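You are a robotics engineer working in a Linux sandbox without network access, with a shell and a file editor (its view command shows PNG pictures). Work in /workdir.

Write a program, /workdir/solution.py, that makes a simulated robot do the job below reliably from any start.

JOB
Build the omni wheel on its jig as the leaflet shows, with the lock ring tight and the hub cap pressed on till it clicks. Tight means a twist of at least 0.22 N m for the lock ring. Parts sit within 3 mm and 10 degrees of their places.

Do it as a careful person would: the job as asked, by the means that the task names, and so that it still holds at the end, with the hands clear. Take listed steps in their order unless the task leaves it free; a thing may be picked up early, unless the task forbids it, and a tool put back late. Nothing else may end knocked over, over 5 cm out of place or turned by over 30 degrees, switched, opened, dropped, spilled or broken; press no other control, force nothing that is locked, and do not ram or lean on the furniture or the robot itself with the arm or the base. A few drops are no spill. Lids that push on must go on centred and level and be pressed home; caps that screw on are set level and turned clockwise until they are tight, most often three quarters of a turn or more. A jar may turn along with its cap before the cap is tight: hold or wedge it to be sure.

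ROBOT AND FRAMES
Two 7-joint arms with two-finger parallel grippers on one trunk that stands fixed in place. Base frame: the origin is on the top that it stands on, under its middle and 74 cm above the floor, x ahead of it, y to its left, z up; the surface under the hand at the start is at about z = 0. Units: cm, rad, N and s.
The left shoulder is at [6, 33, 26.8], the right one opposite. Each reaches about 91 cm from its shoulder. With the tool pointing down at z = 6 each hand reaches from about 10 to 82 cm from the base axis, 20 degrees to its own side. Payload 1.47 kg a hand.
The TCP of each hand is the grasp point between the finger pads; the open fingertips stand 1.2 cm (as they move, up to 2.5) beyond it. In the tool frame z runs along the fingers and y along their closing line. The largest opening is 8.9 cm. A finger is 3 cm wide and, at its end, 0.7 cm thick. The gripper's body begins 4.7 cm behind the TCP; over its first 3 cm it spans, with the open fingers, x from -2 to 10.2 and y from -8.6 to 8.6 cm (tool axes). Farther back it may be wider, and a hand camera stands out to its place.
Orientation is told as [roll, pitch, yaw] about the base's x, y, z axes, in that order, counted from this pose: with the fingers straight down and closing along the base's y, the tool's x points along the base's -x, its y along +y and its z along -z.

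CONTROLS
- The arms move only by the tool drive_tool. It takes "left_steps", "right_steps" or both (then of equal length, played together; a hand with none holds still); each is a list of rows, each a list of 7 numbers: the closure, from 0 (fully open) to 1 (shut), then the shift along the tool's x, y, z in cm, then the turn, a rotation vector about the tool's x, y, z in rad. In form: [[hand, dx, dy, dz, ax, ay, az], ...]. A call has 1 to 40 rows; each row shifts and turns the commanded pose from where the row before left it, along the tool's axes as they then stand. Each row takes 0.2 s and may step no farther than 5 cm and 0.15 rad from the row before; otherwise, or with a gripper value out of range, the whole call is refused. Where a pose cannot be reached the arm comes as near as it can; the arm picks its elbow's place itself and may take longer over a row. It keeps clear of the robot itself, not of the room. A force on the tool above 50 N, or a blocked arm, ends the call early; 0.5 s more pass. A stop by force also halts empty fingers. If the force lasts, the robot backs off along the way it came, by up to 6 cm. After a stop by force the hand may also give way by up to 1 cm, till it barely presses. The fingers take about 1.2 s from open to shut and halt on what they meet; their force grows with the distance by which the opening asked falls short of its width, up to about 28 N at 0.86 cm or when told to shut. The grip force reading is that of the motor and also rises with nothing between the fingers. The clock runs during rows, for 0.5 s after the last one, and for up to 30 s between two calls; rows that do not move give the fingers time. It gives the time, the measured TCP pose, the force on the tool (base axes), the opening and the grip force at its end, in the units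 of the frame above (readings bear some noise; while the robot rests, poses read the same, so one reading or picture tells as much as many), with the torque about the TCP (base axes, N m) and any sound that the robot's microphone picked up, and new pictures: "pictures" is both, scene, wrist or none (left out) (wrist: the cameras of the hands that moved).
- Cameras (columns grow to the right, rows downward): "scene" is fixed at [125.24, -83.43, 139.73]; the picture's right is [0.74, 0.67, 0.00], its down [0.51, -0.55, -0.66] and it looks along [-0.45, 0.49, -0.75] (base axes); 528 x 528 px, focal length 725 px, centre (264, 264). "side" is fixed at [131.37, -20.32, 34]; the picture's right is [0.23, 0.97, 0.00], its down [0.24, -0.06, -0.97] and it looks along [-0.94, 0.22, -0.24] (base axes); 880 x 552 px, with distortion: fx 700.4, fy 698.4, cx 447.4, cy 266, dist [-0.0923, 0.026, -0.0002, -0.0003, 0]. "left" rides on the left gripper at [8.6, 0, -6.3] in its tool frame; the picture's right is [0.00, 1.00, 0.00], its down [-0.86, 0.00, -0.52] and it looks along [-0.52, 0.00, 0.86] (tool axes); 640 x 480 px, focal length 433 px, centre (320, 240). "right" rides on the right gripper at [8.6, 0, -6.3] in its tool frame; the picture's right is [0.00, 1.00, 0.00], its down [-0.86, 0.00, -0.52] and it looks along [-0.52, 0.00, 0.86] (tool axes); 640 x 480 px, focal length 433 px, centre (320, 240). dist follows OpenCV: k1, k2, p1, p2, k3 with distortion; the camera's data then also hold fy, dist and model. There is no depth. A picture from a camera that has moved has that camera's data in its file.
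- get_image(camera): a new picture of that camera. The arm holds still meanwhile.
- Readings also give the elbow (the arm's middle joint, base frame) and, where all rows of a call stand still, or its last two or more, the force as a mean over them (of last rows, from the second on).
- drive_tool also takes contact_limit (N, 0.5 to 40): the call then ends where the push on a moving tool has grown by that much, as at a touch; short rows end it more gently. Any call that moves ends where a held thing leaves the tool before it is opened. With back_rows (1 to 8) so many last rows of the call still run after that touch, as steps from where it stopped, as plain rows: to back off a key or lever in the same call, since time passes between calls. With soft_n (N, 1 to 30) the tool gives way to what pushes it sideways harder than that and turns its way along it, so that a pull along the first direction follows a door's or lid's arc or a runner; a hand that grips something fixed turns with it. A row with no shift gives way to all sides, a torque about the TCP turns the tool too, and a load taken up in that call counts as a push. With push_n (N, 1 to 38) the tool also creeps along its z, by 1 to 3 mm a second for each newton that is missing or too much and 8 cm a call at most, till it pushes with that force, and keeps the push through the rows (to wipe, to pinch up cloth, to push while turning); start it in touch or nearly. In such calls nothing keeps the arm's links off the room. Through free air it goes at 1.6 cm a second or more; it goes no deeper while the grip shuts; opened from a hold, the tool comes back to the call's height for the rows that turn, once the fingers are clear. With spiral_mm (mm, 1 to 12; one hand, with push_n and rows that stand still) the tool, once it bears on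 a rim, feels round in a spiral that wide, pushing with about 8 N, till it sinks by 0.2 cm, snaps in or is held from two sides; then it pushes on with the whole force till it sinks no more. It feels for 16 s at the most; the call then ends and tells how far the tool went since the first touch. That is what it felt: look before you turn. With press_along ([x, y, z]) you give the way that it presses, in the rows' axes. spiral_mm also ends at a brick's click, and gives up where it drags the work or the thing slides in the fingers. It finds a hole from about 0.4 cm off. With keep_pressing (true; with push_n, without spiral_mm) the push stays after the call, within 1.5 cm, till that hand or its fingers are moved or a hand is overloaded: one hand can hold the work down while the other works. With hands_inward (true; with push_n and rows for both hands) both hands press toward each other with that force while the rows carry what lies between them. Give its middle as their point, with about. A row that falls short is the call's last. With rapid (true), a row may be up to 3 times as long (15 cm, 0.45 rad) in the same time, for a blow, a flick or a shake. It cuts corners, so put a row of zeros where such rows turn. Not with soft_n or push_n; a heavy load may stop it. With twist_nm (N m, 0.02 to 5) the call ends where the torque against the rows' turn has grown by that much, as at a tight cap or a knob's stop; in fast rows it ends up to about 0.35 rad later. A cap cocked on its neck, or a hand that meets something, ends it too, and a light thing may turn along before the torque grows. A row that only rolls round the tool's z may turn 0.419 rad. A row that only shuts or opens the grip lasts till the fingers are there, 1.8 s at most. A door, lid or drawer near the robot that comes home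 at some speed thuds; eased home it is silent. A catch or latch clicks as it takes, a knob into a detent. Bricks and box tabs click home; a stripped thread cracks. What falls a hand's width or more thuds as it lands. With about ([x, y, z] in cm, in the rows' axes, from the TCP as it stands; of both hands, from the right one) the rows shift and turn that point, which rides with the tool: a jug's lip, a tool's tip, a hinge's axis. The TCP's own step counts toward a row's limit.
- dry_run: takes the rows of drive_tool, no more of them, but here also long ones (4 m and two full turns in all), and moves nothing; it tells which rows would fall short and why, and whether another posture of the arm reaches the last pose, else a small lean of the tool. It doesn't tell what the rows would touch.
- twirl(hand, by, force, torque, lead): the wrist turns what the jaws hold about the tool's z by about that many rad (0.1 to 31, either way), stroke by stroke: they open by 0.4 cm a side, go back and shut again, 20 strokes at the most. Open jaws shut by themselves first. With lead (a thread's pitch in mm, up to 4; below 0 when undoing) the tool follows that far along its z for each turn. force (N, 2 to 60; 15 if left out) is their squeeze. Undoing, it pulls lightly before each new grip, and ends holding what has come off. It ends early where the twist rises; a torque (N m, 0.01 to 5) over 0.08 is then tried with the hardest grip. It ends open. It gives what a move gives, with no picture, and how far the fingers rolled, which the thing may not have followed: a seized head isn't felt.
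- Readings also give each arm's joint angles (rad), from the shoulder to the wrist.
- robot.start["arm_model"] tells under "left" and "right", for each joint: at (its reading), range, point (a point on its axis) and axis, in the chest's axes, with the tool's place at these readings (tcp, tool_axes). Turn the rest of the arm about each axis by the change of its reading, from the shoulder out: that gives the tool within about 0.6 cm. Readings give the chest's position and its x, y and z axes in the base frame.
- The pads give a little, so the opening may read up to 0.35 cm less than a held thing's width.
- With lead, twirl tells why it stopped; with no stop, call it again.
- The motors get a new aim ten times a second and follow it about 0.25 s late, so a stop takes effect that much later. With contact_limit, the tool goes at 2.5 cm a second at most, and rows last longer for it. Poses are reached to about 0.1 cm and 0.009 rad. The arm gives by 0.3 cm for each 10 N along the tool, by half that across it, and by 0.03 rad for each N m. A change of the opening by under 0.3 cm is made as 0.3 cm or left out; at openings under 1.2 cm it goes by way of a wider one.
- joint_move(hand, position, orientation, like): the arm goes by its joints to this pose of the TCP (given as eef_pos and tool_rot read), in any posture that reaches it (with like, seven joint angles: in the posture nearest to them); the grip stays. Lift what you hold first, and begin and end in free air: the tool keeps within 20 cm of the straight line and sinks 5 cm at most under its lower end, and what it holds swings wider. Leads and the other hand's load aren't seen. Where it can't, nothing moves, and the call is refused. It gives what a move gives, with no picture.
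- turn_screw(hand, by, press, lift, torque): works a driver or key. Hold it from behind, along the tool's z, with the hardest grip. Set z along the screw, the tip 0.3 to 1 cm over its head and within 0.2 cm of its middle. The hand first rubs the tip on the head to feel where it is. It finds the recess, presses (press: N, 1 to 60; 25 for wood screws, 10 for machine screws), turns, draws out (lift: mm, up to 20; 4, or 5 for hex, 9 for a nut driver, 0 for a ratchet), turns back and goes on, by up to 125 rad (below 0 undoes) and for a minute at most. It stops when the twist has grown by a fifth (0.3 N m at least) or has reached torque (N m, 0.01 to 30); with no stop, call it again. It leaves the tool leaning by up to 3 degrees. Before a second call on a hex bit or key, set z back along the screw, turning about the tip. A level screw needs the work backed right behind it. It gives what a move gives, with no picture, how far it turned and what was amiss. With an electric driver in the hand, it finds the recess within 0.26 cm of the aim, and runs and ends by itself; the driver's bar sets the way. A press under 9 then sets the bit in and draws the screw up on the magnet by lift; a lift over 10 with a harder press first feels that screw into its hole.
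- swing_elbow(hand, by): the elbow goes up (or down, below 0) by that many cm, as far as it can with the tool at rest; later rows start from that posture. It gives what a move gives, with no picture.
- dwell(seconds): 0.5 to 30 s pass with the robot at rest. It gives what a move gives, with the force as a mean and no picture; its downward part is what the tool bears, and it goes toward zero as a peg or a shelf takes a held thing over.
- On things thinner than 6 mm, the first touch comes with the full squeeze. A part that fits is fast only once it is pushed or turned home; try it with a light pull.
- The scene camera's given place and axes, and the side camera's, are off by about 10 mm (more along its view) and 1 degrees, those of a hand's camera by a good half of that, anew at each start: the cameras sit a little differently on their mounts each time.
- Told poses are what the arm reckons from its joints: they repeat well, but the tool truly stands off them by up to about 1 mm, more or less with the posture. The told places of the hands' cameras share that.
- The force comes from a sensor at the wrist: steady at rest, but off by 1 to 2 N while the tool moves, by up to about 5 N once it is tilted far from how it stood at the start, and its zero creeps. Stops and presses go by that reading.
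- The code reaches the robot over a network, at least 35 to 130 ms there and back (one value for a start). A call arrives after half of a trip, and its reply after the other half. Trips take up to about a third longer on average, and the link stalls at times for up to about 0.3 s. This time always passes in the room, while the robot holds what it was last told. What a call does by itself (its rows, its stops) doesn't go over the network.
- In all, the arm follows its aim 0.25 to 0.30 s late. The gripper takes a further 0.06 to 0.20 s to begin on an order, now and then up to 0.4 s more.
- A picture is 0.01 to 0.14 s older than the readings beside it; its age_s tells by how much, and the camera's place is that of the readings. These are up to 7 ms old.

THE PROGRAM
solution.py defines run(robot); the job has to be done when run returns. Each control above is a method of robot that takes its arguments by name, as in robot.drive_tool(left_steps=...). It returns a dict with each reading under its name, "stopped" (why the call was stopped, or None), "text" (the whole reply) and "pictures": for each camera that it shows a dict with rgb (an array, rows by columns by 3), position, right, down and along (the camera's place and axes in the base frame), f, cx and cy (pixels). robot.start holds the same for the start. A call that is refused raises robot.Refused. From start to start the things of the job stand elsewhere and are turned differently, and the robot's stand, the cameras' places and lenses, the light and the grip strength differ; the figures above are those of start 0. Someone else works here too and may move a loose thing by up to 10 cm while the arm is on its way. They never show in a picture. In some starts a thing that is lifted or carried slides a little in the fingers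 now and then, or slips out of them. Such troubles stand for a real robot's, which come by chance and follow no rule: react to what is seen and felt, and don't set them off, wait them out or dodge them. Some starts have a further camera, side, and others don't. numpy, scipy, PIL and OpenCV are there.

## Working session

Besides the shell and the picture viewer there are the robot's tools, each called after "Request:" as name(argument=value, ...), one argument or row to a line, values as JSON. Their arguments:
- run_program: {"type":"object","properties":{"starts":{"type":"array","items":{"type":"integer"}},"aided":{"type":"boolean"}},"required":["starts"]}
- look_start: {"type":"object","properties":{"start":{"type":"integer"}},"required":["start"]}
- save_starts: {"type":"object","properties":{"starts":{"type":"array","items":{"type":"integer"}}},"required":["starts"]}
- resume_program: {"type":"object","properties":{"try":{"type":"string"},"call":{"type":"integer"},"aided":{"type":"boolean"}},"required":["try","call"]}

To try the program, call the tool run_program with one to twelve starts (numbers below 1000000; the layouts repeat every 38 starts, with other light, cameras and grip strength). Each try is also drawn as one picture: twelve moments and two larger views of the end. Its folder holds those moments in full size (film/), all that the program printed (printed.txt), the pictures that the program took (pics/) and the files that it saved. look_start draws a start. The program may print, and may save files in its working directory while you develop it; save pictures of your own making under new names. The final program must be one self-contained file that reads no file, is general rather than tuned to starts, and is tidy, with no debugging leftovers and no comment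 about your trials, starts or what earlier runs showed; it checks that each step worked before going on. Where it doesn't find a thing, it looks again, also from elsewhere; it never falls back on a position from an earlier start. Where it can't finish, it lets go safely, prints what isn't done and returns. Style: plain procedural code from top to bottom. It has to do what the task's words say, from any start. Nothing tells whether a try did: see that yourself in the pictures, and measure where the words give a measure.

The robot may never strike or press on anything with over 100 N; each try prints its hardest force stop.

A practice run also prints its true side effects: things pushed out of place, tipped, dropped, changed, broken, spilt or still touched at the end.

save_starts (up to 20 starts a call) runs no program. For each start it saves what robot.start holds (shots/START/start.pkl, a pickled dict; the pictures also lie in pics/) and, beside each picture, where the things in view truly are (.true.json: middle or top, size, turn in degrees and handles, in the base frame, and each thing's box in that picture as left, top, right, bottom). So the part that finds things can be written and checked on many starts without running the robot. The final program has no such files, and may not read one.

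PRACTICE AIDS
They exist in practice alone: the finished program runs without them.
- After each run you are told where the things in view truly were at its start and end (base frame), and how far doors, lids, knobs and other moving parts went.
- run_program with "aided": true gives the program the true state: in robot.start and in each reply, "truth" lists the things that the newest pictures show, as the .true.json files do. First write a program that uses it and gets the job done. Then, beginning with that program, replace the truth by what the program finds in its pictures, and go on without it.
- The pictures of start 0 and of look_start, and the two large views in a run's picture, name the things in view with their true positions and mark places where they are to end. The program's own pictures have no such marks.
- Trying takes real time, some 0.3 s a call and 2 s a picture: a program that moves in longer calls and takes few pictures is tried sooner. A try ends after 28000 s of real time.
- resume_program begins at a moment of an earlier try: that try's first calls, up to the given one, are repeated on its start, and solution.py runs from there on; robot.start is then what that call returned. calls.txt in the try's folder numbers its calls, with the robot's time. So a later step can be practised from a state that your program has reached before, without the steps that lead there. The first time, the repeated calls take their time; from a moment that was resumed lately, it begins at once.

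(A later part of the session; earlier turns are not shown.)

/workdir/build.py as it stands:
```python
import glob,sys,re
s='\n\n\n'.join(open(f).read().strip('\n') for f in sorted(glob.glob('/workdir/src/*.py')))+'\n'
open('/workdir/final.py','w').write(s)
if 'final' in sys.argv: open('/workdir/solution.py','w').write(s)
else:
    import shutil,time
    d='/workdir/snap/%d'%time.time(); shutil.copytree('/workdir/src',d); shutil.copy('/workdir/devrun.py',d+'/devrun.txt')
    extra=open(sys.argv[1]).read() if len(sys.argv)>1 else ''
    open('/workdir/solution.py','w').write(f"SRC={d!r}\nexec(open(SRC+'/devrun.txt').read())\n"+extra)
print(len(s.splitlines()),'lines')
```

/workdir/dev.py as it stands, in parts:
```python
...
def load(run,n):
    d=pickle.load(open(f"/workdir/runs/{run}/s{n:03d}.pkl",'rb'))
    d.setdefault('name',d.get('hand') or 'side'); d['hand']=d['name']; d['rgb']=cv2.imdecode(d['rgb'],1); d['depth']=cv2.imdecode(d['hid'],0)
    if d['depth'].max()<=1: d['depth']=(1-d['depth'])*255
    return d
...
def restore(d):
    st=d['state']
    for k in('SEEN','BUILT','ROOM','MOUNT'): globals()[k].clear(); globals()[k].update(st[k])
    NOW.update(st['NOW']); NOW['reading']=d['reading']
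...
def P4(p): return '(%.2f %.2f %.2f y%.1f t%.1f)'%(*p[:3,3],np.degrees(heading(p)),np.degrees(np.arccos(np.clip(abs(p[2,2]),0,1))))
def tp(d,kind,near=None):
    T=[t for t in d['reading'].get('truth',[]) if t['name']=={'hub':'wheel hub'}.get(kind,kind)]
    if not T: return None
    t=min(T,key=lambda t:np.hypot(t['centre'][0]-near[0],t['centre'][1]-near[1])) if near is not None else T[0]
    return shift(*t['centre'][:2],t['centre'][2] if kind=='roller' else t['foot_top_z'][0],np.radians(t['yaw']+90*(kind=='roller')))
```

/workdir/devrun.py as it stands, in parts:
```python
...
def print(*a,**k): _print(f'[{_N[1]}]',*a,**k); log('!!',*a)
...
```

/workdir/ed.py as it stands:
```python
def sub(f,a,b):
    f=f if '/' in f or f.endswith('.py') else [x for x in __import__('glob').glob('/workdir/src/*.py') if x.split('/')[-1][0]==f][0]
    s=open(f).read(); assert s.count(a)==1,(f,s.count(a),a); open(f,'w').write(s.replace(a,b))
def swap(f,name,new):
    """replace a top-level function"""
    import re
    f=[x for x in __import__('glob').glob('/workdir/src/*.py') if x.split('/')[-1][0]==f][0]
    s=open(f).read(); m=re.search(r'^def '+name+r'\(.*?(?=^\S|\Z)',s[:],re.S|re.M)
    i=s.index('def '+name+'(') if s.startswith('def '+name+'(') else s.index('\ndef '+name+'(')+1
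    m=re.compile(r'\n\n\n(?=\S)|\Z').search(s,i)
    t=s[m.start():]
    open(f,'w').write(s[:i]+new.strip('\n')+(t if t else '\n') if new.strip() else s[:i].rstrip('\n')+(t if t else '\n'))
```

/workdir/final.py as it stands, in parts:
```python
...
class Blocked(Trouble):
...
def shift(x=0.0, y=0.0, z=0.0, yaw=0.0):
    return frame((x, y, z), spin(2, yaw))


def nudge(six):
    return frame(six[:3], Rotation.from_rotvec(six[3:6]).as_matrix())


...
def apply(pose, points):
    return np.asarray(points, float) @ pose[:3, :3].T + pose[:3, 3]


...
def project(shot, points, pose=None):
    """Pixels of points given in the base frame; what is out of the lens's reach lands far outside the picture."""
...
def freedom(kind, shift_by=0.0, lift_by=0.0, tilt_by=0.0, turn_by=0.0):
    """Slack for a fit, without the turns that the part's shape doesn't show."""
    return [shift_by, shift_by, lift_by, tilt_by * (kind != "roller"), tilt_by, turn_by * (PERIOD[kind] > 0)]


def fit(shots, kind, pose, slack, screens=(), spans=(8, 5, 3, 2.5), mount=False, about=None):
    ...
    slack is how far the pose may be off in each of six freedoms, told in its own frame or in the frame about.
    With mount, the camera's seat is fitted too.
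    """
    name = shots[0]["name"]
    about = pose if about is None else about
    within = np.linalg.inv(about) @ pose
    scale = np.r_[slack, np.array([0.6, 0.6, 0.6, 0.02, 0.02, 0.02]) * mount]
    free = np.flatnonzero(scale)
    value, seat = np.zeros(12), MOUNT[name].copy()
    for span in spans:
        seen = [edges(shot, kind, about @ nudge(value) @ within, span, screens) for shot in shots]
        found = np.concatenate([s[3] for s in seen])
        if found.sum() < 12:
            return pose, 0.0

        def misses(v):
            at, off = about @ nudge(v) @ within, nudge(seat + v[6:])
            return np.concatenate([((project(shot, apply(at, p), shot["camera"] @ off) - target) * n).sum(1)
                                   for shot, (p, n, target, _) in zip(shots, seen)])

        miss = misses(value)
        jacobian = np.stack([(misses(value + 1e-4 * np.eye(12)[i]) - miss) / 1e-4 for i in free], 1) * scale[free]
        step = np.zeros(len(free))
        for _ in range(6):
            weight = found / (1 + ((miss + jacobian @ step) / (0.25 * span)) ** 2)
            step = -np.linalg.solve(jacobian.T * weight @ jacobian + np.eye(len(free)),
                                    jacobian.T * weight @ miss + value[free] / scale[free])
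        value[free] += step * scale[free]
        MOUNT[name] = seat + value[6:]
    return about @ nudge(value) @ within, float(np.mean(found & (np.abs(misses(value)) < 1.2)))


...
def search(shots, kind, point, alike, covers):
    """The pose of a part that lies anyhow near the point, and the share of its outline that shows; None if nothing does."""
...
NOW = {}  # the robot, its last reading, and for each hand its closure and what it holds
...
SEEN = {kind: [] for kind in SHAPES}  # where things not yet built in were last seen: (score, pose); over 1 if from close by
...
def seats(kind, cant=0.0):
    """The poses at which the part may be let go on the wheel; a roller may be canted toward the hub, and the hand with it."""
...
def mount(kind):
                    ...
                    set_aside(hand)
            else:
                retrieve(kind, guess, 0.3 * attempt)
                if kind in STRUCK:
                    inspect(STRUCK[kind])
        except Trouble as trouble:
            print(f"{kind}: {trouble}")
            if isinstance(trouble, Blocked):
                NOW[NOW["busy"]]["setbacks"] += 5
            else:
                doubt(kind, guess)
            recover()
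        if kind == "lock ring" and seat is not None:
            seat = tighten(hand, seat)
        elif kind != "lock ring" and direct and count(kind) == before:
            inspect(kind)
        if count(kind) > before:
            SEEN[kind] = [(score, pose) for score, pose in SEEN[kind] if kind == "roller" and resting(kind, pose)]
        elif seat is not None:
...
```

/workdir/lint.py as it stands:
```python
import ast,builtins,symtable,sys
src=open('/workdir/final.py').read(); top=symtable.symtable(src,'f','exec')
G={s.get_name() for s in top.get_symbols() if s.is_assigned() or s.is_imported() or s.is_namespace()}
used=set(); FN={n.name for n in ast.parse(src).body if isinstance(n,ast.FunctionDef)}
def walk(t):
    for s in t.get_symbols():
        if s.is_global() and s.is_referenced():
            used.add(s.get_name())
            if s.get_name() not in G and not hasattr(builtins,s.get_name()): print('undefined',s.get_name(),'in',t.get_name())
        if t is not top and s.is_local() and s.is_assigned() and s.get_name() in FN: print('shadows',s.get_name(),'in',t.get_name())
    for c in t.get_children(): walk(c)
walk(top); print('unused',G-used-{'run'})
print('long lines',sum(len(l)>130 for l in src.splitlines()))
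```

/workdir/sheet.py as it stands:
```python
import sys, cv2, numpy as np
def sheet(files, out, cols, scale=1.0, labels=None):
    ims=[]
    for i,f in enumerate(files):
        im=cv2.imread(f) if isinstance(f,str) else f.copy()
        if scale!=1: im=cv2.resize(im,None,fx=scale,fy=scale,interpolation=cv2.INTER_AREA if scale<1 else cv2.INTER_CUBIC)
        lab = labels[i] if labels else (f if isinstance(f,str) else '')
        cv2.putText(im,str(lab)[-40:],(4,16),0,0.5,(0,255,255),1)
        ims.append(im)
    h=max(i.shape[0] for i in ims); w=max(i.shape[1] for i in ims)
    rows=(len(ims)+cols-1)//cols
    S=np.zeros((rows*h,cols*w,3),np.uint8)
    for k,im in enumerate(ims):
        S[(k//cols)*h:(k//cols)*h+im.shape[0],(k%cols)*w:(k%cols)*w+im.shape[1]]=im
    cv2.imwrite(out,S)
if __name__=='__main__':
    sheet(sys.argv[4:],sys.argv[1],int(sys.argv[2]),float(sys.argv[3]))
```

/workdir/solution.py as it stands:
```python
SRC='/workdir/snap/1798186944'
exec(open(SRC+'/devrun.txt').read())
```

View /workdir/pics/o.png

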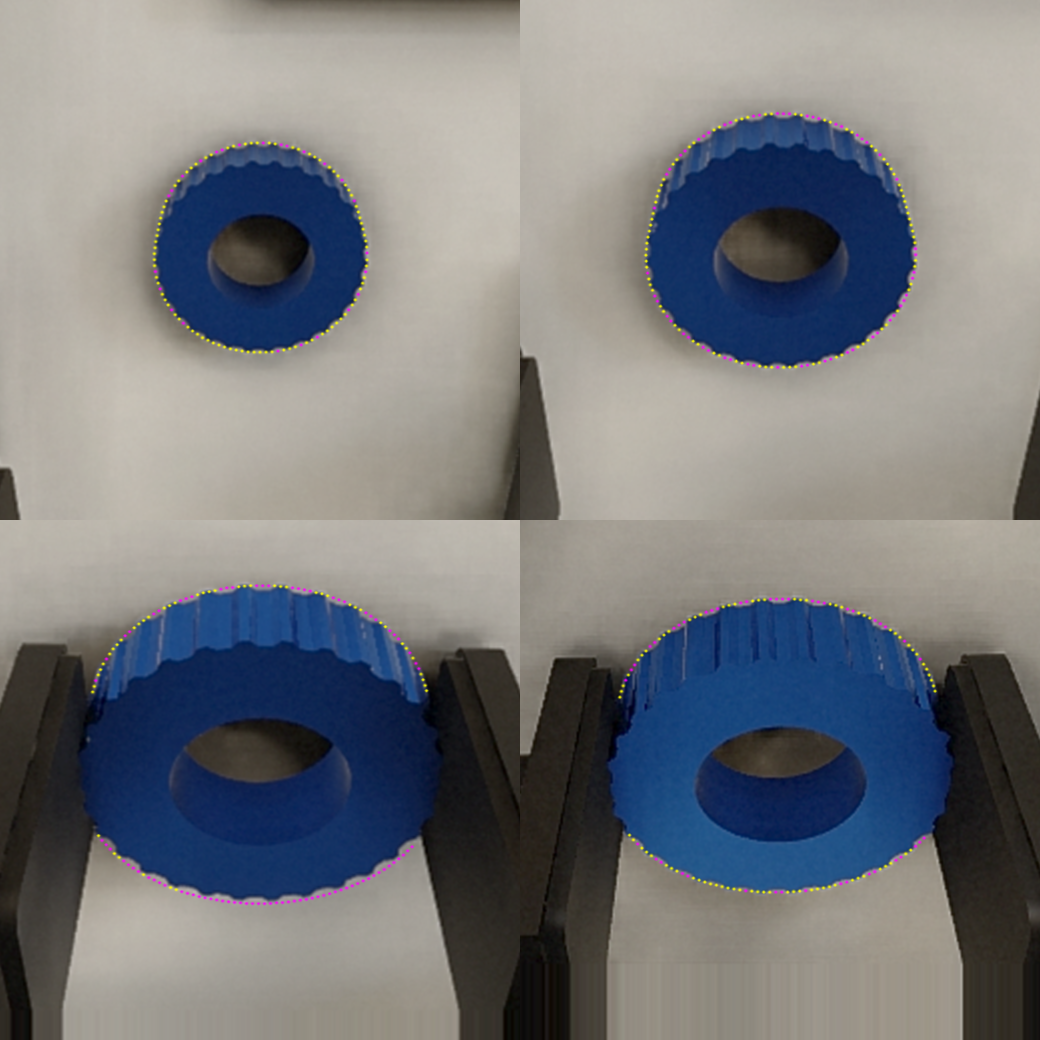

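```bash
cd /workdir; cat > t21.py <<'EOF'
import re,glob,collections,numpy as np
D=collections.defaultdict(list)
for f in glob.glob('runs/02[4-9]_*/log.txt')+glob.glob('runs/03*/log.txt'):
    L=open(f).read().split('\n'); prev=None
    for l in L:
        m=re.search(r'fit take (.*?) \[(\d+)\] \(.*?\) ([\d.]+)',l)
        if m:
            second= prev==(m[1],int(m[2])-1)
            D[m[1],'gripped' if second else 'near'].append((float(m[3]),f.split('/')[1],m[2])); prev=None if second else (m[1],int(m[2]))
for k,v in sorted(D.items()):
    v.sort(); print(k,len(v),np.percentile([x[0] for x in v],[10,50]).round(2),v[:6])
EOF
python3 t21.py
```

```text
('cover plate', 'gripped') 49 [0.73 0.83] [(0.55, '026_start16', '113'), (0.6, '027_start37', '77'), (0.64, '027_start27', '77'), (0.66, '034_start4', '79'), (0.72, '034_start32', '77'), (0.73, '027_start27', '92')]
('cover plate', 'near') 49 [0.87 0.91] [(0.86, '027_start27', '76'), (0.87, '026_start24', '124'), (0.87, '026_start27', '151'), (0.87, '027_start37', '76'), (0.87, '027_start7', '103'), (0.87, '027_start7', '88')]
('grooved plate', 'gripped') 50 [0.64 0.77] [(0.5, '027_start17', '21'), (0.54, '026_start21', '46'), (0.56, '026_start15', '35'), (0.58, '026_start15', '65'), (0.59, '034_start6', '23'), (0.65, '027_start10', '21')]
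('grooved plate', 'near') 53 [0.81 0.87] [(0.02, '034_start6', '20'), (0.03, '025_start7', '41'), (0.05, '026_start0', '62'), (0.71, '026_start3', '44'), (0.77, '034_start12', '20'), (0.81, '026_start0', '64')]
('hub', 'gripped') 54 [0.77 0.85] [(0.71, '034_start19', '13'), (0.74, '034_start12', '13'), (0.75, '034_start6', '13'), (0.76, '025_start0', '13'), (0.77, '026_start0', '13'), (0.77, '026_start0', '55')]
('hub', 'near') 54 [0.73 0.83] [(0.65, '034_start19', '12'), (0.67, '034_start12', '12'), (0.68, '026_start3', '36'), (0.72, '027_start37', '12'), (0.72, '027_start7', '12'), (0.73, '034_start4', '14')]
('hub cap', 'gripped') 33 [0.71 0.88] [(0.65, '025_start13', '138'), (0.67, '026_start37', '150'), (0.68, '026_start3', '174'), (0.68, '027_start17', '93'), (0.81, '027_start26', '94'), (0.82, '034_start19', '101')]
('hub cap', 'near') 34 [0.91 0.97] [(0.0, '026_start37', '147'), (0.68, '034_start22', '92'), (0.9, '027_start17', '104'), (0.9, '027_start8', '104'), (0.93, '026_start3', '173'), (0.93, '026_start37', '149')]
('lock ring', 'gripped') 50 [0.52 0.66] [(0.39, '034_start10', '85'), (0.46, '034_start22', '85'), (0.48, '034_start12', '88'), (0.51, '034_start19', '90'), (0.51, '034_start4', '91'), (0.52, '034_start35', '89')]
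('lock ring', 'near') 50 [0.68 0.82] [(0.58, '034_start12', '84'), (0.59, '034_start10', '84'), (0.62, '034_start22', '84'), (0.63, '034_start12', '87'), (0.68, '025_start7', '122'), (0.68, '034_start19', '89')]
('roller', 'gripped') 245 [0.72 0.9 ] [(0.4, '034_start19', '62'), (0.51, '027_start10', '140'), (0.55, '027_start10', '102'), (0.57, '027_start10', '113'), (0.59, '027_start10', '69'), (0.6, '027_start10', '128')]
('roller', 'near') 246 [0.92 0.96] [(0.0, '027_start21', '65'), (0.58, '034_start19', '61'), (0.86, '027_start10', '133'), (0.88, '027_start0', '28'), (0.9, '026_start3', '88'), (0.9, '026_start7', '82')]
```

```bash
cd /workdir; PYTHONPATH=. python3 - <<'EOF'
from ed import *
sub('c','''    value, seat = np.zeros(12), MOUNT[name].copy()
''','''    value, seats = np.zeros(12), dict(MOUNT)
''')
sub('c','''            at, off = about @ nudge(v) @ within, nudge(seat + v[6:])
            return np.concatenate([((project(shot, apply(at, p), shot["camera"] @ off) - target) * n).sum(1)
                                   for shot, (p, n, target, _) in zip(shots, seen)])
''','''            at = about @ nudge(v) @ within
            eyes = [shot["camera"] @ nudge(seats[shot["name"]] + v[6:]) for shot in shots]
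            return np.concatenate([((project(shot, apply(at, p), eye) - target) * n).sum(1)
                                   for shot, eye, (p, n, target, _) in zip(shots, eyes, seen)])
''')
sub('c','''        MOUNT[name] = seat + value[6:]
    return about @ nudge(value) @ within, float(np.mean(found & (np.abs(misses(value)) < 1.2)))
''','''        MOUNT[name] = seats[name] + value[6:]
    tolerance = 2.0 if kind == "lock ring" else 1.2  # in pixels; the ring's rim is fluted
    return about @ nudge(value) @ within, float(np.mean(found & (np.abs(misses(value)) < tolerance)))
''')
EOF
cat > t22.py <<'EOF'
from dev import *
for run,n,p in (('034_start10',84,(32.76,-33.58)),('034_start10',85,(32.70,-33.61)),('034_start22',85,None),('034_start12',88,None),('034_start12',84,None)):
    d=load(run,n); restore(d); t=tp(d,'lock ring'); t[2,3]=0
    q,sh=fit([d],'lock ring',t,freedom('lock ring',.5,0,0,.1),(),(12,8,5,3,2.5)); print(run,n,P4(q),sh,P4(t))
a,b=load('034_start19',60),load('034_start19',61); restore(b)
print([ (P4(q),s) for q,s in [fit([a,b],'roller',shift(17.64,-44.07,2.32,np.radians(52.7)),freedom('roller',1,1,0,.2),(),(14,9,5,3,2.5))]])
EOF
python3 t22.py
```

```text
034_start10 84 (32.76 -33.58 0.00 y67.0 t0.0) 0.9347826086956522 (32.80 -33.40 0.00 y67.0 t0.0)
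034_start10 85 (32.69 -33.62 0.00 y67.0 t0.0) 0.5954198473282443 (32.70 -33.50 0.00 y67.0 t0.0)
034_start22 85 (46.95 -42.50 0.00 y-170.0 t0.0) 0.753731343283582 (46.90 -42.50 0.00 y-170.0 t0.0)
034_start12 88 (16.73 -19.49 0.00 y-164.0 t0.0) 0.8031496062992126 (16.70 -19.50 0.00 y-164.0 t0.0)
034_start12 84 (7.63 -47.09 0.00 y46.0 t0.0) 0.9047619047619048 (7.60 -46.90 0.00 y46.0 t0.0)
[('(17.46 -44.06 2.12 y52.5 t0.0)', 0.7326732673267327)]
```

```bash
cd /workdir; awk -F'[][ ]' '$2>=82 && $2<=310' runs/034_start33/log.txt | grep -v "remeasure" | cut -c1-220; grep -n "" runs/034_start33/calls.txt | sed -n 96,215p | cut -c1-150 | awk 'NR%6==0'
```

```text
[82 t=144 r=235]   fit judge hub [16, 17, 18] (29.29 1.05 2.47 y134.8 t0.0) 0.87   err -0.11 -0.05 -0.03 yaw -0 
[82 t=144 r=235] judge hub True [ 0.02 -0.04 -0.03  0.   -0.   -0.  ]
[82 t=144 r=235] mount =========== hub done
[82 t=144 r=235] plan_grip grooved plate (83.70 -50.56 0.00 y17.2 t0.0) right lean 0.50 direct False q [-0.22  1.13 -0.    1.06  0.    0.45  0.  ]
[96 t=171 r=260] !! grooved plate: it is not where it seemed to be
[96 t=171 r=260] plan_grip grooved plate (-3.30 15.55 0.00 y51.6 t0.0) right lean 0.00 direct True q [ 1.1   0.54  0.66  2.12 -0.54  0.65 -0.33]
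[97 t=173 r=273] !! grooved plate: no free way for the right arm
[206 t=316 r=465] plan_grip grooved plate (-4.46 15.34 0.00 y51.6 t0.0) left lean 0.00 direct True q [ 2.93 -0.75 -1.26  3.08 -1.2   0.77 -2.01]
[212 t=327 r=473] fit_round grooved plate [76] (-4.39 15.79 0.00 y51.6 t0.0) 0.77 mid [-4.39 15.79  0.45] tilt 0 truth [([-4.3, 15.8, 0.5], 0)] [52.0]
[212 t=327 r=475] plan_grip grooved plate (-4.39 15.79 0.00 y51.6 t0.0) left lean 0.00 direct True q [ 0.26 -0.4   1.58  2.78 -2.26 -0.53  0.36]
[220 t=343 r=489] fit_round grooved plate [76, 77] (-4.41 15.78 -0.05 y51.5 t0.0) 0.80 mid [-4.41 15.78  0.4 ] tilt 0 truth [([-4.3, 15.8, 0.5], 0)] [52.0]
[220 t=343 r=489]   fit take grooved plate [77] (-4.43 15.81 0.00 y51.6 t0.0) 0.83   err -0.13 0.01 0.00 yaw -0 
[225 t=349 r=494]   fit take grooved plate [78] (-4.56 15.81 0.00 y51.6 t0.0) 0.77   err -0.16 0.01 0.00 yaw -0 
[225 t=349 r=494] seen_in_hand 0.77 ()
[230 t=359 r=512] !! grooved plate: no free way for the left arm
[234 t=382 r=536]     drive_tool {'contact_limit': 3} (-4.42 15.81 2.18 y141.7 t0.0) F [0.7, 0.2, 0.5] T [-0.04, 0.05, 0.0] stopped in row 10 (left hand): touch
[236 t=385 r=537] let_go (-4.59 15.85 0.01 y51.6 t0.1) up 1.00 tool (-4.45 15.83 11.19 y141.7 t0.2)
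[252 t=425 r=580]   fit judge grooved plate [79, 80, 81] (29.03 1.00 3.58 y135.2 t4.3) 0.03   err 33.63 -14.50 3.58 yaw 23 
[252 t=425 r=580] judge grooved plate False None
[252 t=425 r=582] plan_grip grooved plate (-4.59 15.85 0.00 y51.6 t0.0) right lean 0.00 direct True q [ 1.13  0.55  0.66  2.1  -0.55  0.66 -0.31]
[267 t=460 r=614] fit_round grooved plate [82] (-4.63 15.59 0.00 y51.9 t0.0) 0.77 mid [-4.63 15.59  0.45] tilt 0 truth [([-4.6, 15.5, 0.5], 0)] [52.0]
[267 t=460 r=617] plan_grip grooved plate (-4.63 15.59 0.00 y51.9 t0.0) left lean -0.00 direct True q [ 2.94 -0.76 -1.26  3.08 -1.21  0.78  2.19]
[280 t=494 r=651] fit_round grooved plate [82, 83] (-4.74 15.69 0.25 y51.9 t0.0) 0.27 mid [-4.74 15.69  0.7 ] tilt 0 truth [([-4.6, 15.5, 0.5], 0)] [52.0]
[280 t=494 r=651]   fit take grooved plate [83] (-4.65 15.48 0.00 y51.8 t0.0) 0.92   err -0.05 -0.02 0.00 yaw -0 
[285 t=500 r=657]   fit take grooved plate [84] (-4.66 15.45 0.00 y51.5 t0.0) 0.77   err 0.04 -0.05 0.00 yaw -0 
[285 t=500 r=657] seen_in_hand 0.85 ()
[291 t=511 r=673] seen_in_hand 0.85 (0.6832618025751074,)
[291 t=511 r=673] check_load [ 0.06  0.   -0.01  0.   -0.   -0.  ] w 6.75
[294 t=514 r=677] seen_in_hand 0.81 (0.6832618025751074,)
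[294 t=514 r=677] check_load [ 0.06  0.    0.01  0.   -0.   -0.  ] w 6.75
[296 t=520 r=684]     drive_tool {'contact_limit': 4} (29.37 1.03 5.85 y45.4 t0.1) F [0.1, 0.3, -0.3] T [-0.03, 0.05, -0.02] stopped in row 22 (left hand): touch
[296 t=520 r=684] bring (29.32 1.06 3.70 y135.5 t0.0) part (29.32 1.05 3.73 y135.3 t0.3) q [ 0.86  0.07  0.07  2.52 -0.01  0.55  1.74]
[298 t=522 r=685] let_go (29.32 1.05 3.73 y135.3 t0.3) up 1.00 tool (29.38 1.11 11.86 y45.4 t0.2)
[308 t=534 r=694]   fit judge grooved plate [87, 88, 89] (29.32 1.02 3.63 y135.5 t0.2) 0.52   err -0.08 0.02 -0.07 yaw 0 
[308 t=534 r=694] judge grooved plate True [-0.03  0.03 -0.07  0.    0.   -0.  ]
[308 t=534 r=694] mount =========== grooved plate done
[308 t=534 r=694] plan_grip roller (51.45 -14.70 2.35 y0.0 t0.0) left lean -0.00 direct True q [ 0.81  0.86 -0.    1.31  0.    0.98 -2.33]
101:101 187.9 s drive_tool
107:107 193.8 s dwell
113:113 199.1 s get_image
119:119 204.6 s get_image
125:125 211.9 s get_image
131:131 217.8 s get_image
137:137 227.8 s joint_move
143:143 235.5 s joint_move
149:149 241.8 s dwell
155:155 249.5 s dwell
161:161 256.6 s dwell
167:167 261.9 s get_image
173:173 271.0 s joint_move
179:179 277.9 s dwell
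185:185 285.7 s joint_move
191:191 297.0 s joint_move
197:197 308.6 s joint_move
203:203 315.6 s dwell
209:209 324.8 s joint_move
215:215 338.2 s joint_move
```

```bash
cd /workdir; PYTHONPATH=. python3 - <<'EOF'
from ed import *
sub('g','''                NOW[NOW["busy"]]["setbacks"] += 5
''','''                NOW[NOW["busy"]]["setbacks"] += 5
                SEEN[kind].append((1.0, guess))
''')
EOF
python3 build.py; python3 lint.py | tail -30
```

```text
1779 lines
shadows seats in fit
shadows places in hunt
shadows count in beads
shadows tool in solve
shadows order in posture
shadows count in rows_to
unused {'beads'}
long lines 15
```

Request:
run_program(
  starts=[74,39,41,47,49,51,52,54,56,58,61,62],
  aided=true,
)

```text
start 74: the program ran to its end; ended at 691 s after 447 calls; force stops 0; side effects: none; picture: runs/035_start74/film.png
truly, at the start (base frame, cm): wheel hub middle [29.1, 10.0, 2.8], turned -170.0 degrees; grooved plate middle [25.7, 42.5, 0.5], turned 10.0 degrees; cover plate middle [49.5, 30.4, 0.7], turned 74.0 degrees; roller middle [29.7, -9.2, 2.4], turned 169.0 degrees; roller middle [28.0, -17.0, 2.4], turned -11.0 degrees; roller middle [34.6, -10.2, 2.4], turned 169.0 degrees; roller middle [32.9, -18.0, 2.4], turned -11.0 degrees; roller middle [39.5, -11.2, 2.4], turned 169.0 degrees; roller middle [37.9, -19.0, 2.4], turned 169.0 degrees; lock ring middle [33.2, 26.0, 0.6], turned -127.0 degrees; hub cap middle [53.3, 0.2, 0.8], turned -63.0 degrees; roller board middle [33.8, -14.1, 0.7], turned -101.0 degrees; wheel leaflet middle [69.8, 16.9, 13.3], turned -92.0 degrees
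truly, at the end (base frame, cm): wheel hub middle [41.5, 15.0, 5.3], turned -155.0 degrees; grooved plate middle [41.5, 15.0, 4.2], turned -36.0 degrees; cover plate middle [41.5, 15.0, 5.3], turned 85.0 degrees; roller middle [36.8, 12.8, 4.3], turned 24.0 degrees; roller middle [41.0, 9.8, 4.3], turned 84.0 degrees; roller middle [37.4, 18.0, 4.3], turned 144.0 degrees; roller middle [46.3, 17.1, 4.3], turned 24.0 degrees; roller middle [42.1, 20.2, 4.3], turned -95.0 degrees; roller middle [45.8, 12.0, 4.3], turned -36.0 degrees; lock ring middle [41.5, 15.0, 6.5], turned 120.0 degrees; hub cap middle [41.5, 15.0, 8.2], turned -62.0 degrees; wheel leaflet middle [69.8, 16.9, 13.3], turned -92.0 degrees; roller board middle [34.1, -14.2, 0.7], turned -102.0 degrees
[447] The wheel is built.

start 39: the program ran to its end; ended at 808 s after 481 calls; force stops 0; side effects: none; picture: runs/035_start39/film.png
truly, at the start (base frame, cm): wheel hub middle [31.8, 14.8, 2.8], turned -154.0 degrees; grooved plate middle [-9.3, 18.3, 0.5], turned -15.0 degrees; cover plate middle [18.6, 27.4, 0.7], turned 134.0 degrees; roller middle [33.3, -25.7, 2.4], turned -112.0 degrees; roller middle [40.7, -28.7, 2.4], turned 68.0 degrees; roller middle [35.1, -21.0, 2.4], turned -112.0 degrees; roller middle [42.5, -24.1, 2.4], turned 68.0 degrees; roller middle [37.0, -16.4, 2.4], turned -112.0 degrees; roller middle [44.4, -19.3, 2.4], turned -112.0 degrees; lock ring middle [49.2, -1.3, 0.6], turned 31.0 degrees; hub cap middle [11.5, 5.8, 0.8], turned -99.0 degrees; roller board middle [38.8, -22.6, 0.7], turned -22.0 degrees; wheel leaflet middle [51.6, 21.3, 13.3], turned -44.0 degrees
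truly, at the end (base frame, cm): wheel hub middle [25.8, 4.6, 5.3], turned -170.0 degrees; grooved plate middle [25.8, 4.6, 4.1], turned -111.0 degrees; cover plate middle [25.9, 4.6, 5.3], turned -170.0 degrees; roller middle [22.5, 8.6, 4.3], turned 130.0 degrees; roller middle [20.7, 3.7, 4.3], turned -170.0 degrees; roller middle [24.0, -0.2, 4.3], turned 69.0 degrees; roller middle [27.7, 9.5, 4.3], turned -110.0 degrees; roller middle [29.1, 0.6, 4.3], turned 130.0 degrees; roller middle [31.0, 5.4, 4.3], turned -170.0 degrees; lock ring middle [25.8, 4.6, 6.5], turned -12.0 degrees; hub cap middle [25.8, 4.6, 8.2], turned -83.0 degrees; wheel leaflet middle [51.6, 21.3, 13.3], turned -44.0 degrees; roller board middle [38.9, -22.5, 0.7], turned -22.0 degrees
[87] grooved plate: no free way for the left arm
[481] The wheel is built.

start 41: the program ran to its end; ended at 950 s after 629 calls; force stops 0; side effects: none; picture: runs/035_start41/film.png
truly, at the start (base frame, cm): wheel hub middle [52.2, 8.0, 2.8], turned -104.0 degrees; grooved plate middle [85.9, 13.8, 0.5], turned 125.0 degrees; cover plate middle [81.7, -8.1, 0.7], turned 17.0 degrees; roller middle [37.7, 13.3, 2.4], turned 93.0 degrees; roller middle [29.7, 13.0, 2.4], turned -87.0 degrees; roller middle [37.9, 8.3, 2.4], turned 93.0 degrees; roller middle [29.9, 8.0, 2.4], turned -87.0 degrees; roller middle [38.1, 3.3, 2.4], turned 93.0 degrees; roller middle [30.1, 3.0, 2.4], turned 93.0 degrees; lock ring middle [23.3, -9.7, 0.6], turned 40.0 degrees; hub cap middle [63.4, -12.7, 0.8], turned -66.0 degrees; roller board middle [33.9, 8.2, 0.7], turned -177.0 degrees; wheel leaflet middle [42.0, -35.1, 13.3], turned 177.0 degrees
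truly, at the end (base frame, cm): wheel hub middle [50.0, -6.5, 5.3], turned -124.0 degrees; grooved plate middle [50.0, -6.5, 4.2], turned 176.0 degrees; cover plate middle [50.0, -6.5, 5.3], turned -5.0 degrees; roller middle [44.8, -6.1, 4.3], turned -4.0 degrees; roller middle [52.9, -2.2, 4.3], turned 55.0 degrees; roller middle [47.7, -1.9, 4.3], turned 116.0 degrees; roller middle [52.2, -11.2, 4.3], turned 116.0 degrees; roller middle [55.2, -6.9, 4.3], turned -4.0 degrees; roller middle [47.1, -10.8, 4.3], turned -124.0 degrees; lock ring middle [50.0, -6.5, 6.5], turned 50.0 degrees; hub cap middle [50.0, -6.5, 8.2], turned -67.0 degrees; roller board middle [33.9, 8.5, 0.7], turned -178.0 degrees; wheel leaflet middle [42.0, -35.1, 13.3], turned 177.0 degrees
[40] hub: it has been moved
[42] hub: no hand reaches it
[93] grooved plate: it slipped out of the fingers
[428] cover plate: it slipped out of the fingers
[629] The wheel is built.

start 47: the program ran to its end; ended at 854 s after 534 calls; force stops 0; side effects: none; picture: runs/035_start47/film.png
truly, at the start (base frame, cm): wheel hub middle [24.3, -30.6, 2.8], turned 152.0 degrees; grooved plate middle [1.4, 14.5, 0.5], turned -104.0 degrees; cover plate middle [29.0, 0.6, 0.7], turned -153.0 degrees; roller middle [20.1, -40.9, 2.4], turned -178.0 degrees; roller middle [20.3, -48.9, 2.4], turned 2.0 degrees; roller middle [25.1, -40.7, 2.4], turned -178.0 degrees; roller middle [25.3, -48.7, 2.4], turned 2.0 degrees; roller middle [30.1, -40.5, 2.4], turned -178.0 degrees; roller middle [30.4, -48.5, 2.4], turned -178.0 degrees; lock ring middle [10.3, -21.5, 0.6], turned -13.0 degrees; hub cap middle [37.4, -32.7, 0.8], turned -145.0 degrees; wheel leaflet middle [52.7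, -28.3, 13.3], turned -93.0 degrees; roller board middle [25.2, -44.7, 0.7], turned -88.0 degrees
truly, at the end (base frame, cm): wheel hub middle [26.5, -15.0, 5.3], turned 146.0 degrees; grooved plate middle [26.5, -15.0, 4.2], turned -154.0 degrees; cover plate middle [26.5, -15.0, 5.3], turned -155.0 degrees; roller middle [31.1, -12.8, 4.3], turned 25.0 degrees; roller middle [30.8, -18.0, 4.3], turned 146.0 degrees; roller middle [22.2, -12.2, 4.3], turned -34.0 degrees; roller middle [21.7, -17.3, 4.3], turned 26.0 degrees; roller middle [26.1, -20.2, 4.3], turned -94.0 degrees; roller middle [26.8, -9.8, 4.3], turned -94.0 degrees; lock ring middle [26.5, -15.0, 6.5], turned 6.0 degrees; hub cap middle [26.5, -15.0, 8.2], turned -146.0 degrees; wheel leaflet middle [52.7, -28.3, 13.3], turned -93.0 degrees; roller board middle [25.1, -44.7, 0.7], turned -88.0 degrees
[250] roller: joint_move was refused: it found no way there; nothing moved
[532] The wheel is built.

start 49: the program ran to its end; ended at 746 s after 473 calls; force stops 0; side effects: none; picture: runs/035_start49/film.png
truly, at the start (base frame, cm): wheel hub middle [20.1, -33.0, 2.8], turned -158.0 degrees; grooved plate middle [29.0, 8.1, 0.5], turned 78.0 degrees; cover plate middle [20.8, -14.3, 0.7], turned -64.0 degrees; roller middle [21.7, -45.7, 2.4], turned 180.0 degrees; roller middle [21.6, -53.7, 2.4], turned 0.0 degrees; roller middle [26.7, -45.8, 2.4], turned 180.0 degrees; roller middle [26.6, -53.8, 2.4], turned 0.0 degrees; roller middle [31.7, -45.8, 2.4], turned 180.0 degrees; roller middle [31.7, -53.8, 2.4], turned 180.0 degrees; lock ring middle [28.2, -35.3, 0.6], turned -127.0 degrees; hub cap middle [42.8, -47.0, 0.8], turned 72.0 degrees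; wheel leaflet middle [64.6, -31.7, 13.3], turned -86.0 degrees; roller board middle [26.7, -49.8, 0.7], turned -90.0 degrees
truly, at the end (base frame, cm): wheel hub middle [36.5, -25.0, 5.3], turned -155.0 degrees; grooved plate middle [36.5, -25.0, 4.2], turned 86.0 degrees; cover plate middle [36.5, -25.0, 5.3], turned -95.0 degrees; roller middle [31.8, -27.2, 4.3], turned 25.0 degrees; roller middle [32.2, -22.1, 4.3], turned -35.0 degrees; roller middle [40.8, -28.0, 4.3], turned 146.0 degrees; roller middle [36.9, -19.8, 4.3], turned -94.0 degrees; roller middle [41.2, -22.8, 4.3], turned -155.0 degrees; roller middle [36.1, -30.2, 4.3], turned -95.0 degrees; lock ring middle [36.5, -25.0, 6.5], turned -150.0 degrees; hub cap middle [36.5, -25.0, 8.2], turned 117.0 degrees; wheel leaflet middle [64.6, -31.7, 13.3], turned -86.0 degrees; roller board middle [26.5, -49.8, 0.7], turned -90.0 degrees
[38] hub: no hand reaches it
[473] The wheel is built.

start 51: the program ran to its end; ended at 788 s after 463 calls; force stops 0; side effects: none; picture: runs/035_start51/film.png
truly, at the start (base frame, cm): wheel hub middle [28.6, 14.5, 2.8], turned -74.0 degrees; grooved plate middle [0.5, 17.2, 0.5], turned 30.0 degrees; cover plate middle [27.9, 32.4, 0.7], turned -48.0 degrees; roller middle [50.9, -29.3, 2.4], turned -104.0 degrees; roller middle [58.6, -31.4, 2.4], turned 76.0 degrees; roller middle [52.2, -24.5, 2.4], turned -104.0 degrees; roller middle [59.9, -26.5, 2.4], turned 76.0 degrees; roller middle [53.4, -19.6, 2.4], turned -104.0 degrees; roller middle [61.2, -21.6, 2.4], turned -104.0 degrees; lock ring middle [28.1, -34.5, 0.6], turned 7.0 degrees; hub cap middle [43.9, 1.9, 0.8], turned -40.0 degrees; roller board middle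 [56.0, -25.5, 0.7], turned -14.0 degrees; wheel leaflet middle [57.1, 10.8, 13.3], turned -43.0 degrees
truly, at the end (base frame, cm): wheel hub middle [32.9, -2.5, 5.3], turned 10.0 degrees; grooved plate middle [32.9, -2.5, 4.1], turned -51.0 degrees; cover plate middle [32.9, -2.4, 5.3], turned -51.0 degrees; roller middle [29.7, 1.5, 4.3], turned -51.0 degrees; roller middle [27.8, -3.3, 4.3], turned 8.0 degrees; roller middle [34.8, 2.3, 4.3], turned -112.0 degrees; roller middle [38.0, -1.7, 4.3], turned 9.0 degrees; roller middle [31.0, -7.3, 4.3], turned 69.0 degrees; roller middle [36.1, -6.5, 4.3], turned -51.0 degrees; lock ring middle [32.9, -2.5, 6.5], turned 10.0 degrees; hub cap middle [32.9, -2.5, 8.2], turned -24.0 degrees; wheel leaflet middle [57.1, 10.8, 13.3], turned -43.0 degrees; roller board middle [56.0, -25.6, 0.7], turned -15.0 degrees
[361] lock ring: no free way for the left arm
[463] The wheel is built.

start 52: the program ran to its end; ended at 735 s after 470 calls; force stops 0; side effects: none; picture: runs/035_start52/film.png
truly, at the start (base frame, cm): wheel hub middle [6.9, -14.0, 2.8], turned 120.0 degrees; grooved plate middle [16.5, -2.5, 0.5], turned 97.0 degrees; cover plate middle [34.6, -2.2, 0.7], turned 153.0 degrees; roller middle [10.5, -54.1, 2.4], turned -146.0 degrees; roller middle [14.9, -60.8, 2.4], turned 34.0 degrees; roller middle [14.7, -51.3, 2.4], turned -146.0 degrees; roller middle [19.1, -58.0, 2.4], turned 34.0 degrees; roller middle [18.8, -48.5, 2.4], turned -146.0 degrees; roller middle [23.3, -55.1, 2.4], turned -146.0 degrees; lock ring middle [42.9, -20.3, 0.6], turned 80.0 degrees; hub cap middle [42.7, -43.1, 0.8], turned -116.0 degrees; roller board middle [16.9, -54.6, 0.7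], turned -56.0 degrees; wheel leaflet middle [61.6, -28.3, 13.3], turned -91.0 degrees
truly, at the end (base frame, cm): wheel hub middle [31.5, -25.0, 5.3], turned 146.0 degrees; grooved plate middle [31.5, -25.0, 4.1], turned 86.0 degrees; cover plate middle [31.5, -25.0, 5.3], turned 146.0 degrees; roller middle [35.9, -27.9, 4.3], turned -34.0 degrees; roller middle [26.9, -27.3, 4.3], turned -154.0 degrees; roller middle [36.2, -22.7, 4.3], turned 27.0 degrees; roller middle [27.2, -22.1, 4.3], turned 146.0 degrees; roller middle [31.9, -19.7, 4.3], turned -94.0 degrees; roller middle [31.2, -30.2, 4.3], turned 86.0 degrees; lock ring middle [31.5, -25.0, 6.5], turned 51.0 degrees; hub cap middle [31.5, -25.0, 8.2], turned -87.0 degrees; wheel leaflet middle [61.6, -28.3, 13.3], turned -91.0 degrees; roller board middle [17.0, -54.6, 0.7], turned -56.0 degrees
[470] The wheel is built.

start 54: the program ran to its end; ended at 859 s after 559 calls; force stops 0; side effects: none; picture: runs/035_start54/film.png
truly, at the start (base frame, cm): wheel hub middle [43.4, 19.0, 2.8], turned 68.0 degrees; grooved plate middle [68.7, 0.5, 0.5], turned -127.0 degrees; cover plate middle [85.3, -11.2, 0.7], turned 88.0 degrees; roller middle [17.9, -3.4, 2.4], turned 123.0 degrees; roller middle [11.1, -7.6, 2.4], turned -57.0 degrees; roller middle [20.6, -7.6, 2.4], turned 123.0 degrees; roller middle [13.8, -11.8, 2.4], turned -57.0 degrees; roller middle [23.3, -11.8, 2.4], turned 123.0 degrees; roller middle [16.6, -16.1, 2.4], turned 123.0 degrees; lock ring middle [60.8, -18.7, 0.6], turned -38.0 degrees; hub cap middle [42.4, -19.5, 0.8], turned -157.0 degrees; wheel leaflet middle [49.5, -35.8, 13.3], turned 178.0 degrees; roller board middle [17.2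, -9.7, 0.7], turned -147.0 degrees
truly, at the end (base frame, cm): wheel hub middle [50.0, -6.5, 5.3], turned 55.0 degrees; grooved plate middle [50.0, -6.5, 4.1], turned -125.0 degrees; cover plate middle [50.0, -6.5, 5.3], turned 114.0 degrees; roller middle [44.8, -6.0, 4.3], turned 175.0 degrees; roller middle [47.0, -10.7, 4.3], turned 55.0 degrees; roller middle [53.0, -2.3, 4.3], turned -125.0 degrees; roller middle [47.8, -1.7, 4.3], turned 115.0 degrees; roller middle [52.1, -11.2, 4.3], turned -65.0 degrees; roller middle [55.2, -7.0, 4.3], turned 175.0 degrees; lock ring middle [50.0, -6.5, 6.5], turned -52.0 degrees; hub cap middle [50.0, -6.5, 8.2], turned -144.0 degrees; wheel leaflet middle [49.5, -35.8, 13.3], turned 178.0 degrees; roller board middle [17.3, -9.9, 0.7], turned -147.0 degrees
[195] roller: it doesn't go on
[559] The wheel is built.

start 56: the program ran to its end; ended at 810 s after 483 calls; force stops 0; side effects: none; picture: runs/035_start56/film.png
truly, at the start (base frame, cm): wheel hub middle [29.8, -31.7, 2.8], turned -124.0 degrees; grooved plate middle [27.4, 24.7, 0.5], turned 166.0 degrees; cover plate middle [52.5, 17.4, 0.7], turned -166.0 degrees; roller middle [29.6, -42.9, 2.4], turned 170.0 degrees; roller middle [28.1, -50.7, 2.4], turned -10.0 degrees; roller middle [34.5, -43.7, 2.4], turned 170.0 degrees; roller middle [33.0, -51.6, 2.4], turned -10.0 degrees; roller middle [39.4, -44.6, 2.4], turned 170.0 degrees; roller middle [38.1, -52.5, 2.4], turned 170.0 degrees; lock ring middle [11.8, -20.2, 0.6], turned -77.0 degrees; hub cap middle [38.5, -31.8, 0.8], turned 37.0 degrees; wheel leaflet middle [58.3, -17.1, 13.3], turned -102.0 degrees; roller board middle [33.8, -47.7, 0.7], turned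 -100.0 degrees
truly, at the end (base frame, cm): wheel hub middle [36.5, -15.0, 5.3], turned -94.0 degrees; grooved plate middle [36.5, -15.0, 4.2], turned 85.0 degrees; cover plate middle [36.5, -15.0, 5.3], turned -154.0 degrees; roller middle [32.2, -12.1, 4.3], turned -35.0 degrees; roller middle [41.2, -12.8, 4.3], turned 25.0 degrees; roller middle [31.8, -17.3, 4.3], turned 25.0 degrees; roller middle [36.9, -9.9, 4.3], turned 85.0 degrees; roller middle [40.8, -18.0, 4.3], turned 145.0 degrees; roller middle [36.1, -20.3, 4.3], turned 85.0 degrees; lock ring middle [36.5, -15.0, 6.5], turned -70.0 degrees; hub cap middle [36.5, -15.0, 8.2], turned 36.0 degrees; wheel leaflet middle [58.3, -17.1, 13.3], turned -102.0 degrees; roller board middle [33.9, -47.7, 0.7], turned -100.0 degrees
[483] The wheel is built.

start 58: the program ran to its end; ended at 796 s after 491 calls; force stops 0; side effects: none; picture: runs/035_start58/film.png
truly, at the start (base frame, cm): wheel hub middle [30.7, 20.9, 2.8], turned 127.0 degrees; grooved plate middle [-9.8, 19.0, 0.5], turned 12.0 degrees; cover plate middle [12.6, 14.3, 0.7], turned -107.0 degrees; roller middle [32.5, -24.6, 2.4], turned -107.0 degrees; roller middle [40.1, -27.0, 2.4], turned 73.0 degrees; roller middle [34.0, -19.8, 2.4], turned -107.0 degrees; roller middle [41.6, -22.3, 2.4], turned 73.0 degrees; roller middle [35.5, -15.0, 2.4], turned -107.0 degrees; roller middle [43.1, -17.4, 2.4], turned -107.0 degrees; lock ring middle [18.1, -8.9, 0.6], turned 66.0 degrees; hub cap middle [16.4, 0.3, 0.8], turned 39.0 degrees; wheel leaflet middle [51.9, 21.6, 13.3], turned -45.0 degrees; roller board middle [37.8, -21.0, 0.7], turned -17.0 degrees
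truly, at the end (base frame, cm): wheel hub middle [29.3, 1.1, 5.3], turned 71.0 degrees; grooved plate middle [29.3, 1.1, 4.1], turned 130.0 degrees; cover plate middle [29.3, 1.1, 5.3], turned -110.0 degrees; roller middle [26.1, 5.1, 4.3], turned -50.0 degrees; roller middle [27.5, -3.8, 4.3], turned 70.0 degrees; roller middle [24.2, 0.2, 4.3], turned 9.0 degrees; roller middle [31.2, 6.0, 4.3], turned -110.0 degrees; roller middle [32.8, -2.9, 4.3], turned 130.0 degrees; roller middle [34.5, 2.0, 4.3], turned -169.0 degrees; lock ring middle [29.3, 1.1, 6.5], turned 34.0 degrees; hub cap middle [29.3, 1.1, 8.2], turned 112.0 degrees; roller board middle [37.9, -20.7, 0.7], turned -17.0 degrees; wheel leaflet middle [51.9, 21.6, 13.3], turned -45.0 degrees
[54] hub: no hand reaches it
[54] hub: no hand reaches it
[54] hub: no hand reaches it
[54] hub: no hand reaches it
[54] hub: no hand reaches it
[491] The wheel is built.

start 61: the program ran to its end; ended at 761 s after 471 calls; force stops 0; side effects: none; picture: runs/035_start61/film.png
truly, at the start (base frame, cm): wheel hub middle [37.7, 9.0, 2.8], turned -7.0 degrees; grooved plate middle [-10.5, 18.9, 0.5], turned -135.0 degrees; cover plate middle [11.3, 15.6, 0.7], turned -141.0 degrees; roller middle [42.5, -18.7, 2.4], turned -145.0 degrees; roller middle [47.0, -25.3, 2.4], turned 35.0 degrees; roller middle [46.6, -15.9, 2.4], turned -145.0 degrees; roller middle [51.1, -22.5, 2.4], turned 35.0 degrees; roller middle [50.6, -13.0, 2.4], turned -145.0 degrees; roller middle [55.2, -19.5, 2.4], turned -145.0 degrees; lock ring middle [32.4, 14.7, 0.6], turned 35.0 degrees; hub cap middle [38.3, -7.4, 0.8], turned 35.0 degrees; wheel leaflet middle [47.9, 23.1, 13.3], turned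 -47.0 degrees; roller board middle [48.8, -19.2, 0.7], turned -55.0 degrees
truly, at the end (base frame, cm): wheel hub middle [25.8, 4.6, 5.3], turned -49.0 degrees; grooved plate middle [25.8, 4.6, 4.1], turned 130.0 degrees; cover plate middle [25.8, 4.6, 5.3], turned -170.0 degrees; roller middle [24.0, -0.3, 4.3], turned 70.0 degrees; roller middle [20.6, 3.8, 4.3], turned 10.0 degrees; roller middle [22.5, 8.7, 4.3], turned -50.0 degrees; roller middle [29.2, 0.6, 4.3], turned 130.0 degrees; roller middle [30.9, 5.5, 4.3], turned 10.0 degrees; roller middle [27.6, 9.5, 4.3], turned 70.0 degrees; lock ring middle [25.8, 4.6, 6.5], turned 19.0 degrees; hub cap middle [25.8, 4.6, 8.2], turned -84.0 degrees; wheel leaflet middle [47.9, 23.1, 13.3], turned -47.0 degrees; roller board middle [49.0, -19.1, 0.7], turned -55.0 degrees
[471] The wheel is built.

start 62: the program ran to its end; ended at 787 s after 494 calls; force stops 0; side effects: none; picture: runs/035_start62/film.png
truly, at the start (base frame, cm): wheel hub middle [32.6, -18.6, 2.8], turned 68.0 degrees; grooved plate middle [7.1, 14.9, 0.5], turned -63.0 degrees; cover plate middle [27.4, 23.7, 0.7], turned -49.0 degrees; roller middle [49.3, -23.9, 2.4], turned -148.0 degrees; roller middle [53.5, -30.7, 2.4], turned 32.0 degrees; roller middle [53.5, -21.3, 2.4], turned -148.0 degrees; roller middle [57.7, -28.1, 2.4], turned 32.0 degrees; roller middle [57.7, -18.6, 2.4], turned -148.0 degrees; roller middle [62.0, -25.3, 2.4], turned -148.0 degrees; lock ring middle [44.2, -10.5, 0.6], turned 15.0 degrees; hub cap middle [38.1, -26.1, 0.8], turned -83.0 degrees; wheel leaflet middle [58.7, 9.4, 13.3], turned -46.0 degrees; roller board middle [55.6, -24.7, 0.7], turned -58.0 degrees
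truly, at the end (base frame, cm): wheel hub middle [32.9, -2.5, 5.3], turned 130.0 degrees; grooved plate middle [32.9, -2.4, 4.1], turned 10.0 degrees; cover plate middle [32.9, -2.4, 5.3], turned -50.0 degrees; roller middle [31.0, -7.2, 4.3], turned -110.0 degrees; roller middle [27.8, -3.2, 4.3], turned -170.0 degrees; roller middle [34.7, 2.4, 4.3], turned 69.0 degrees; roller middle [29.5, 1.6, 4.3], turned -51.0 degrees; roller middle [38.0, -1.6, 4.3], turned 9.0 degrees; roller middle [36.2, -6.5, 4.3], turned -50.0 degrees; lock ring middle [32.9, -2.5, 6.5], turned 33.0 degrees; hub cap middle [32.9, -2.5, 8.2], turned -23.0 degrees; wheel leaflet middle [58.7, 9.4, 13.3], turned -46.0 degrees; roller board middle [55.5, -24.7, 0.7], turned -58.0 degrees
[55] hub: it slipped out of the fingers
[494] The wheel is built.
```

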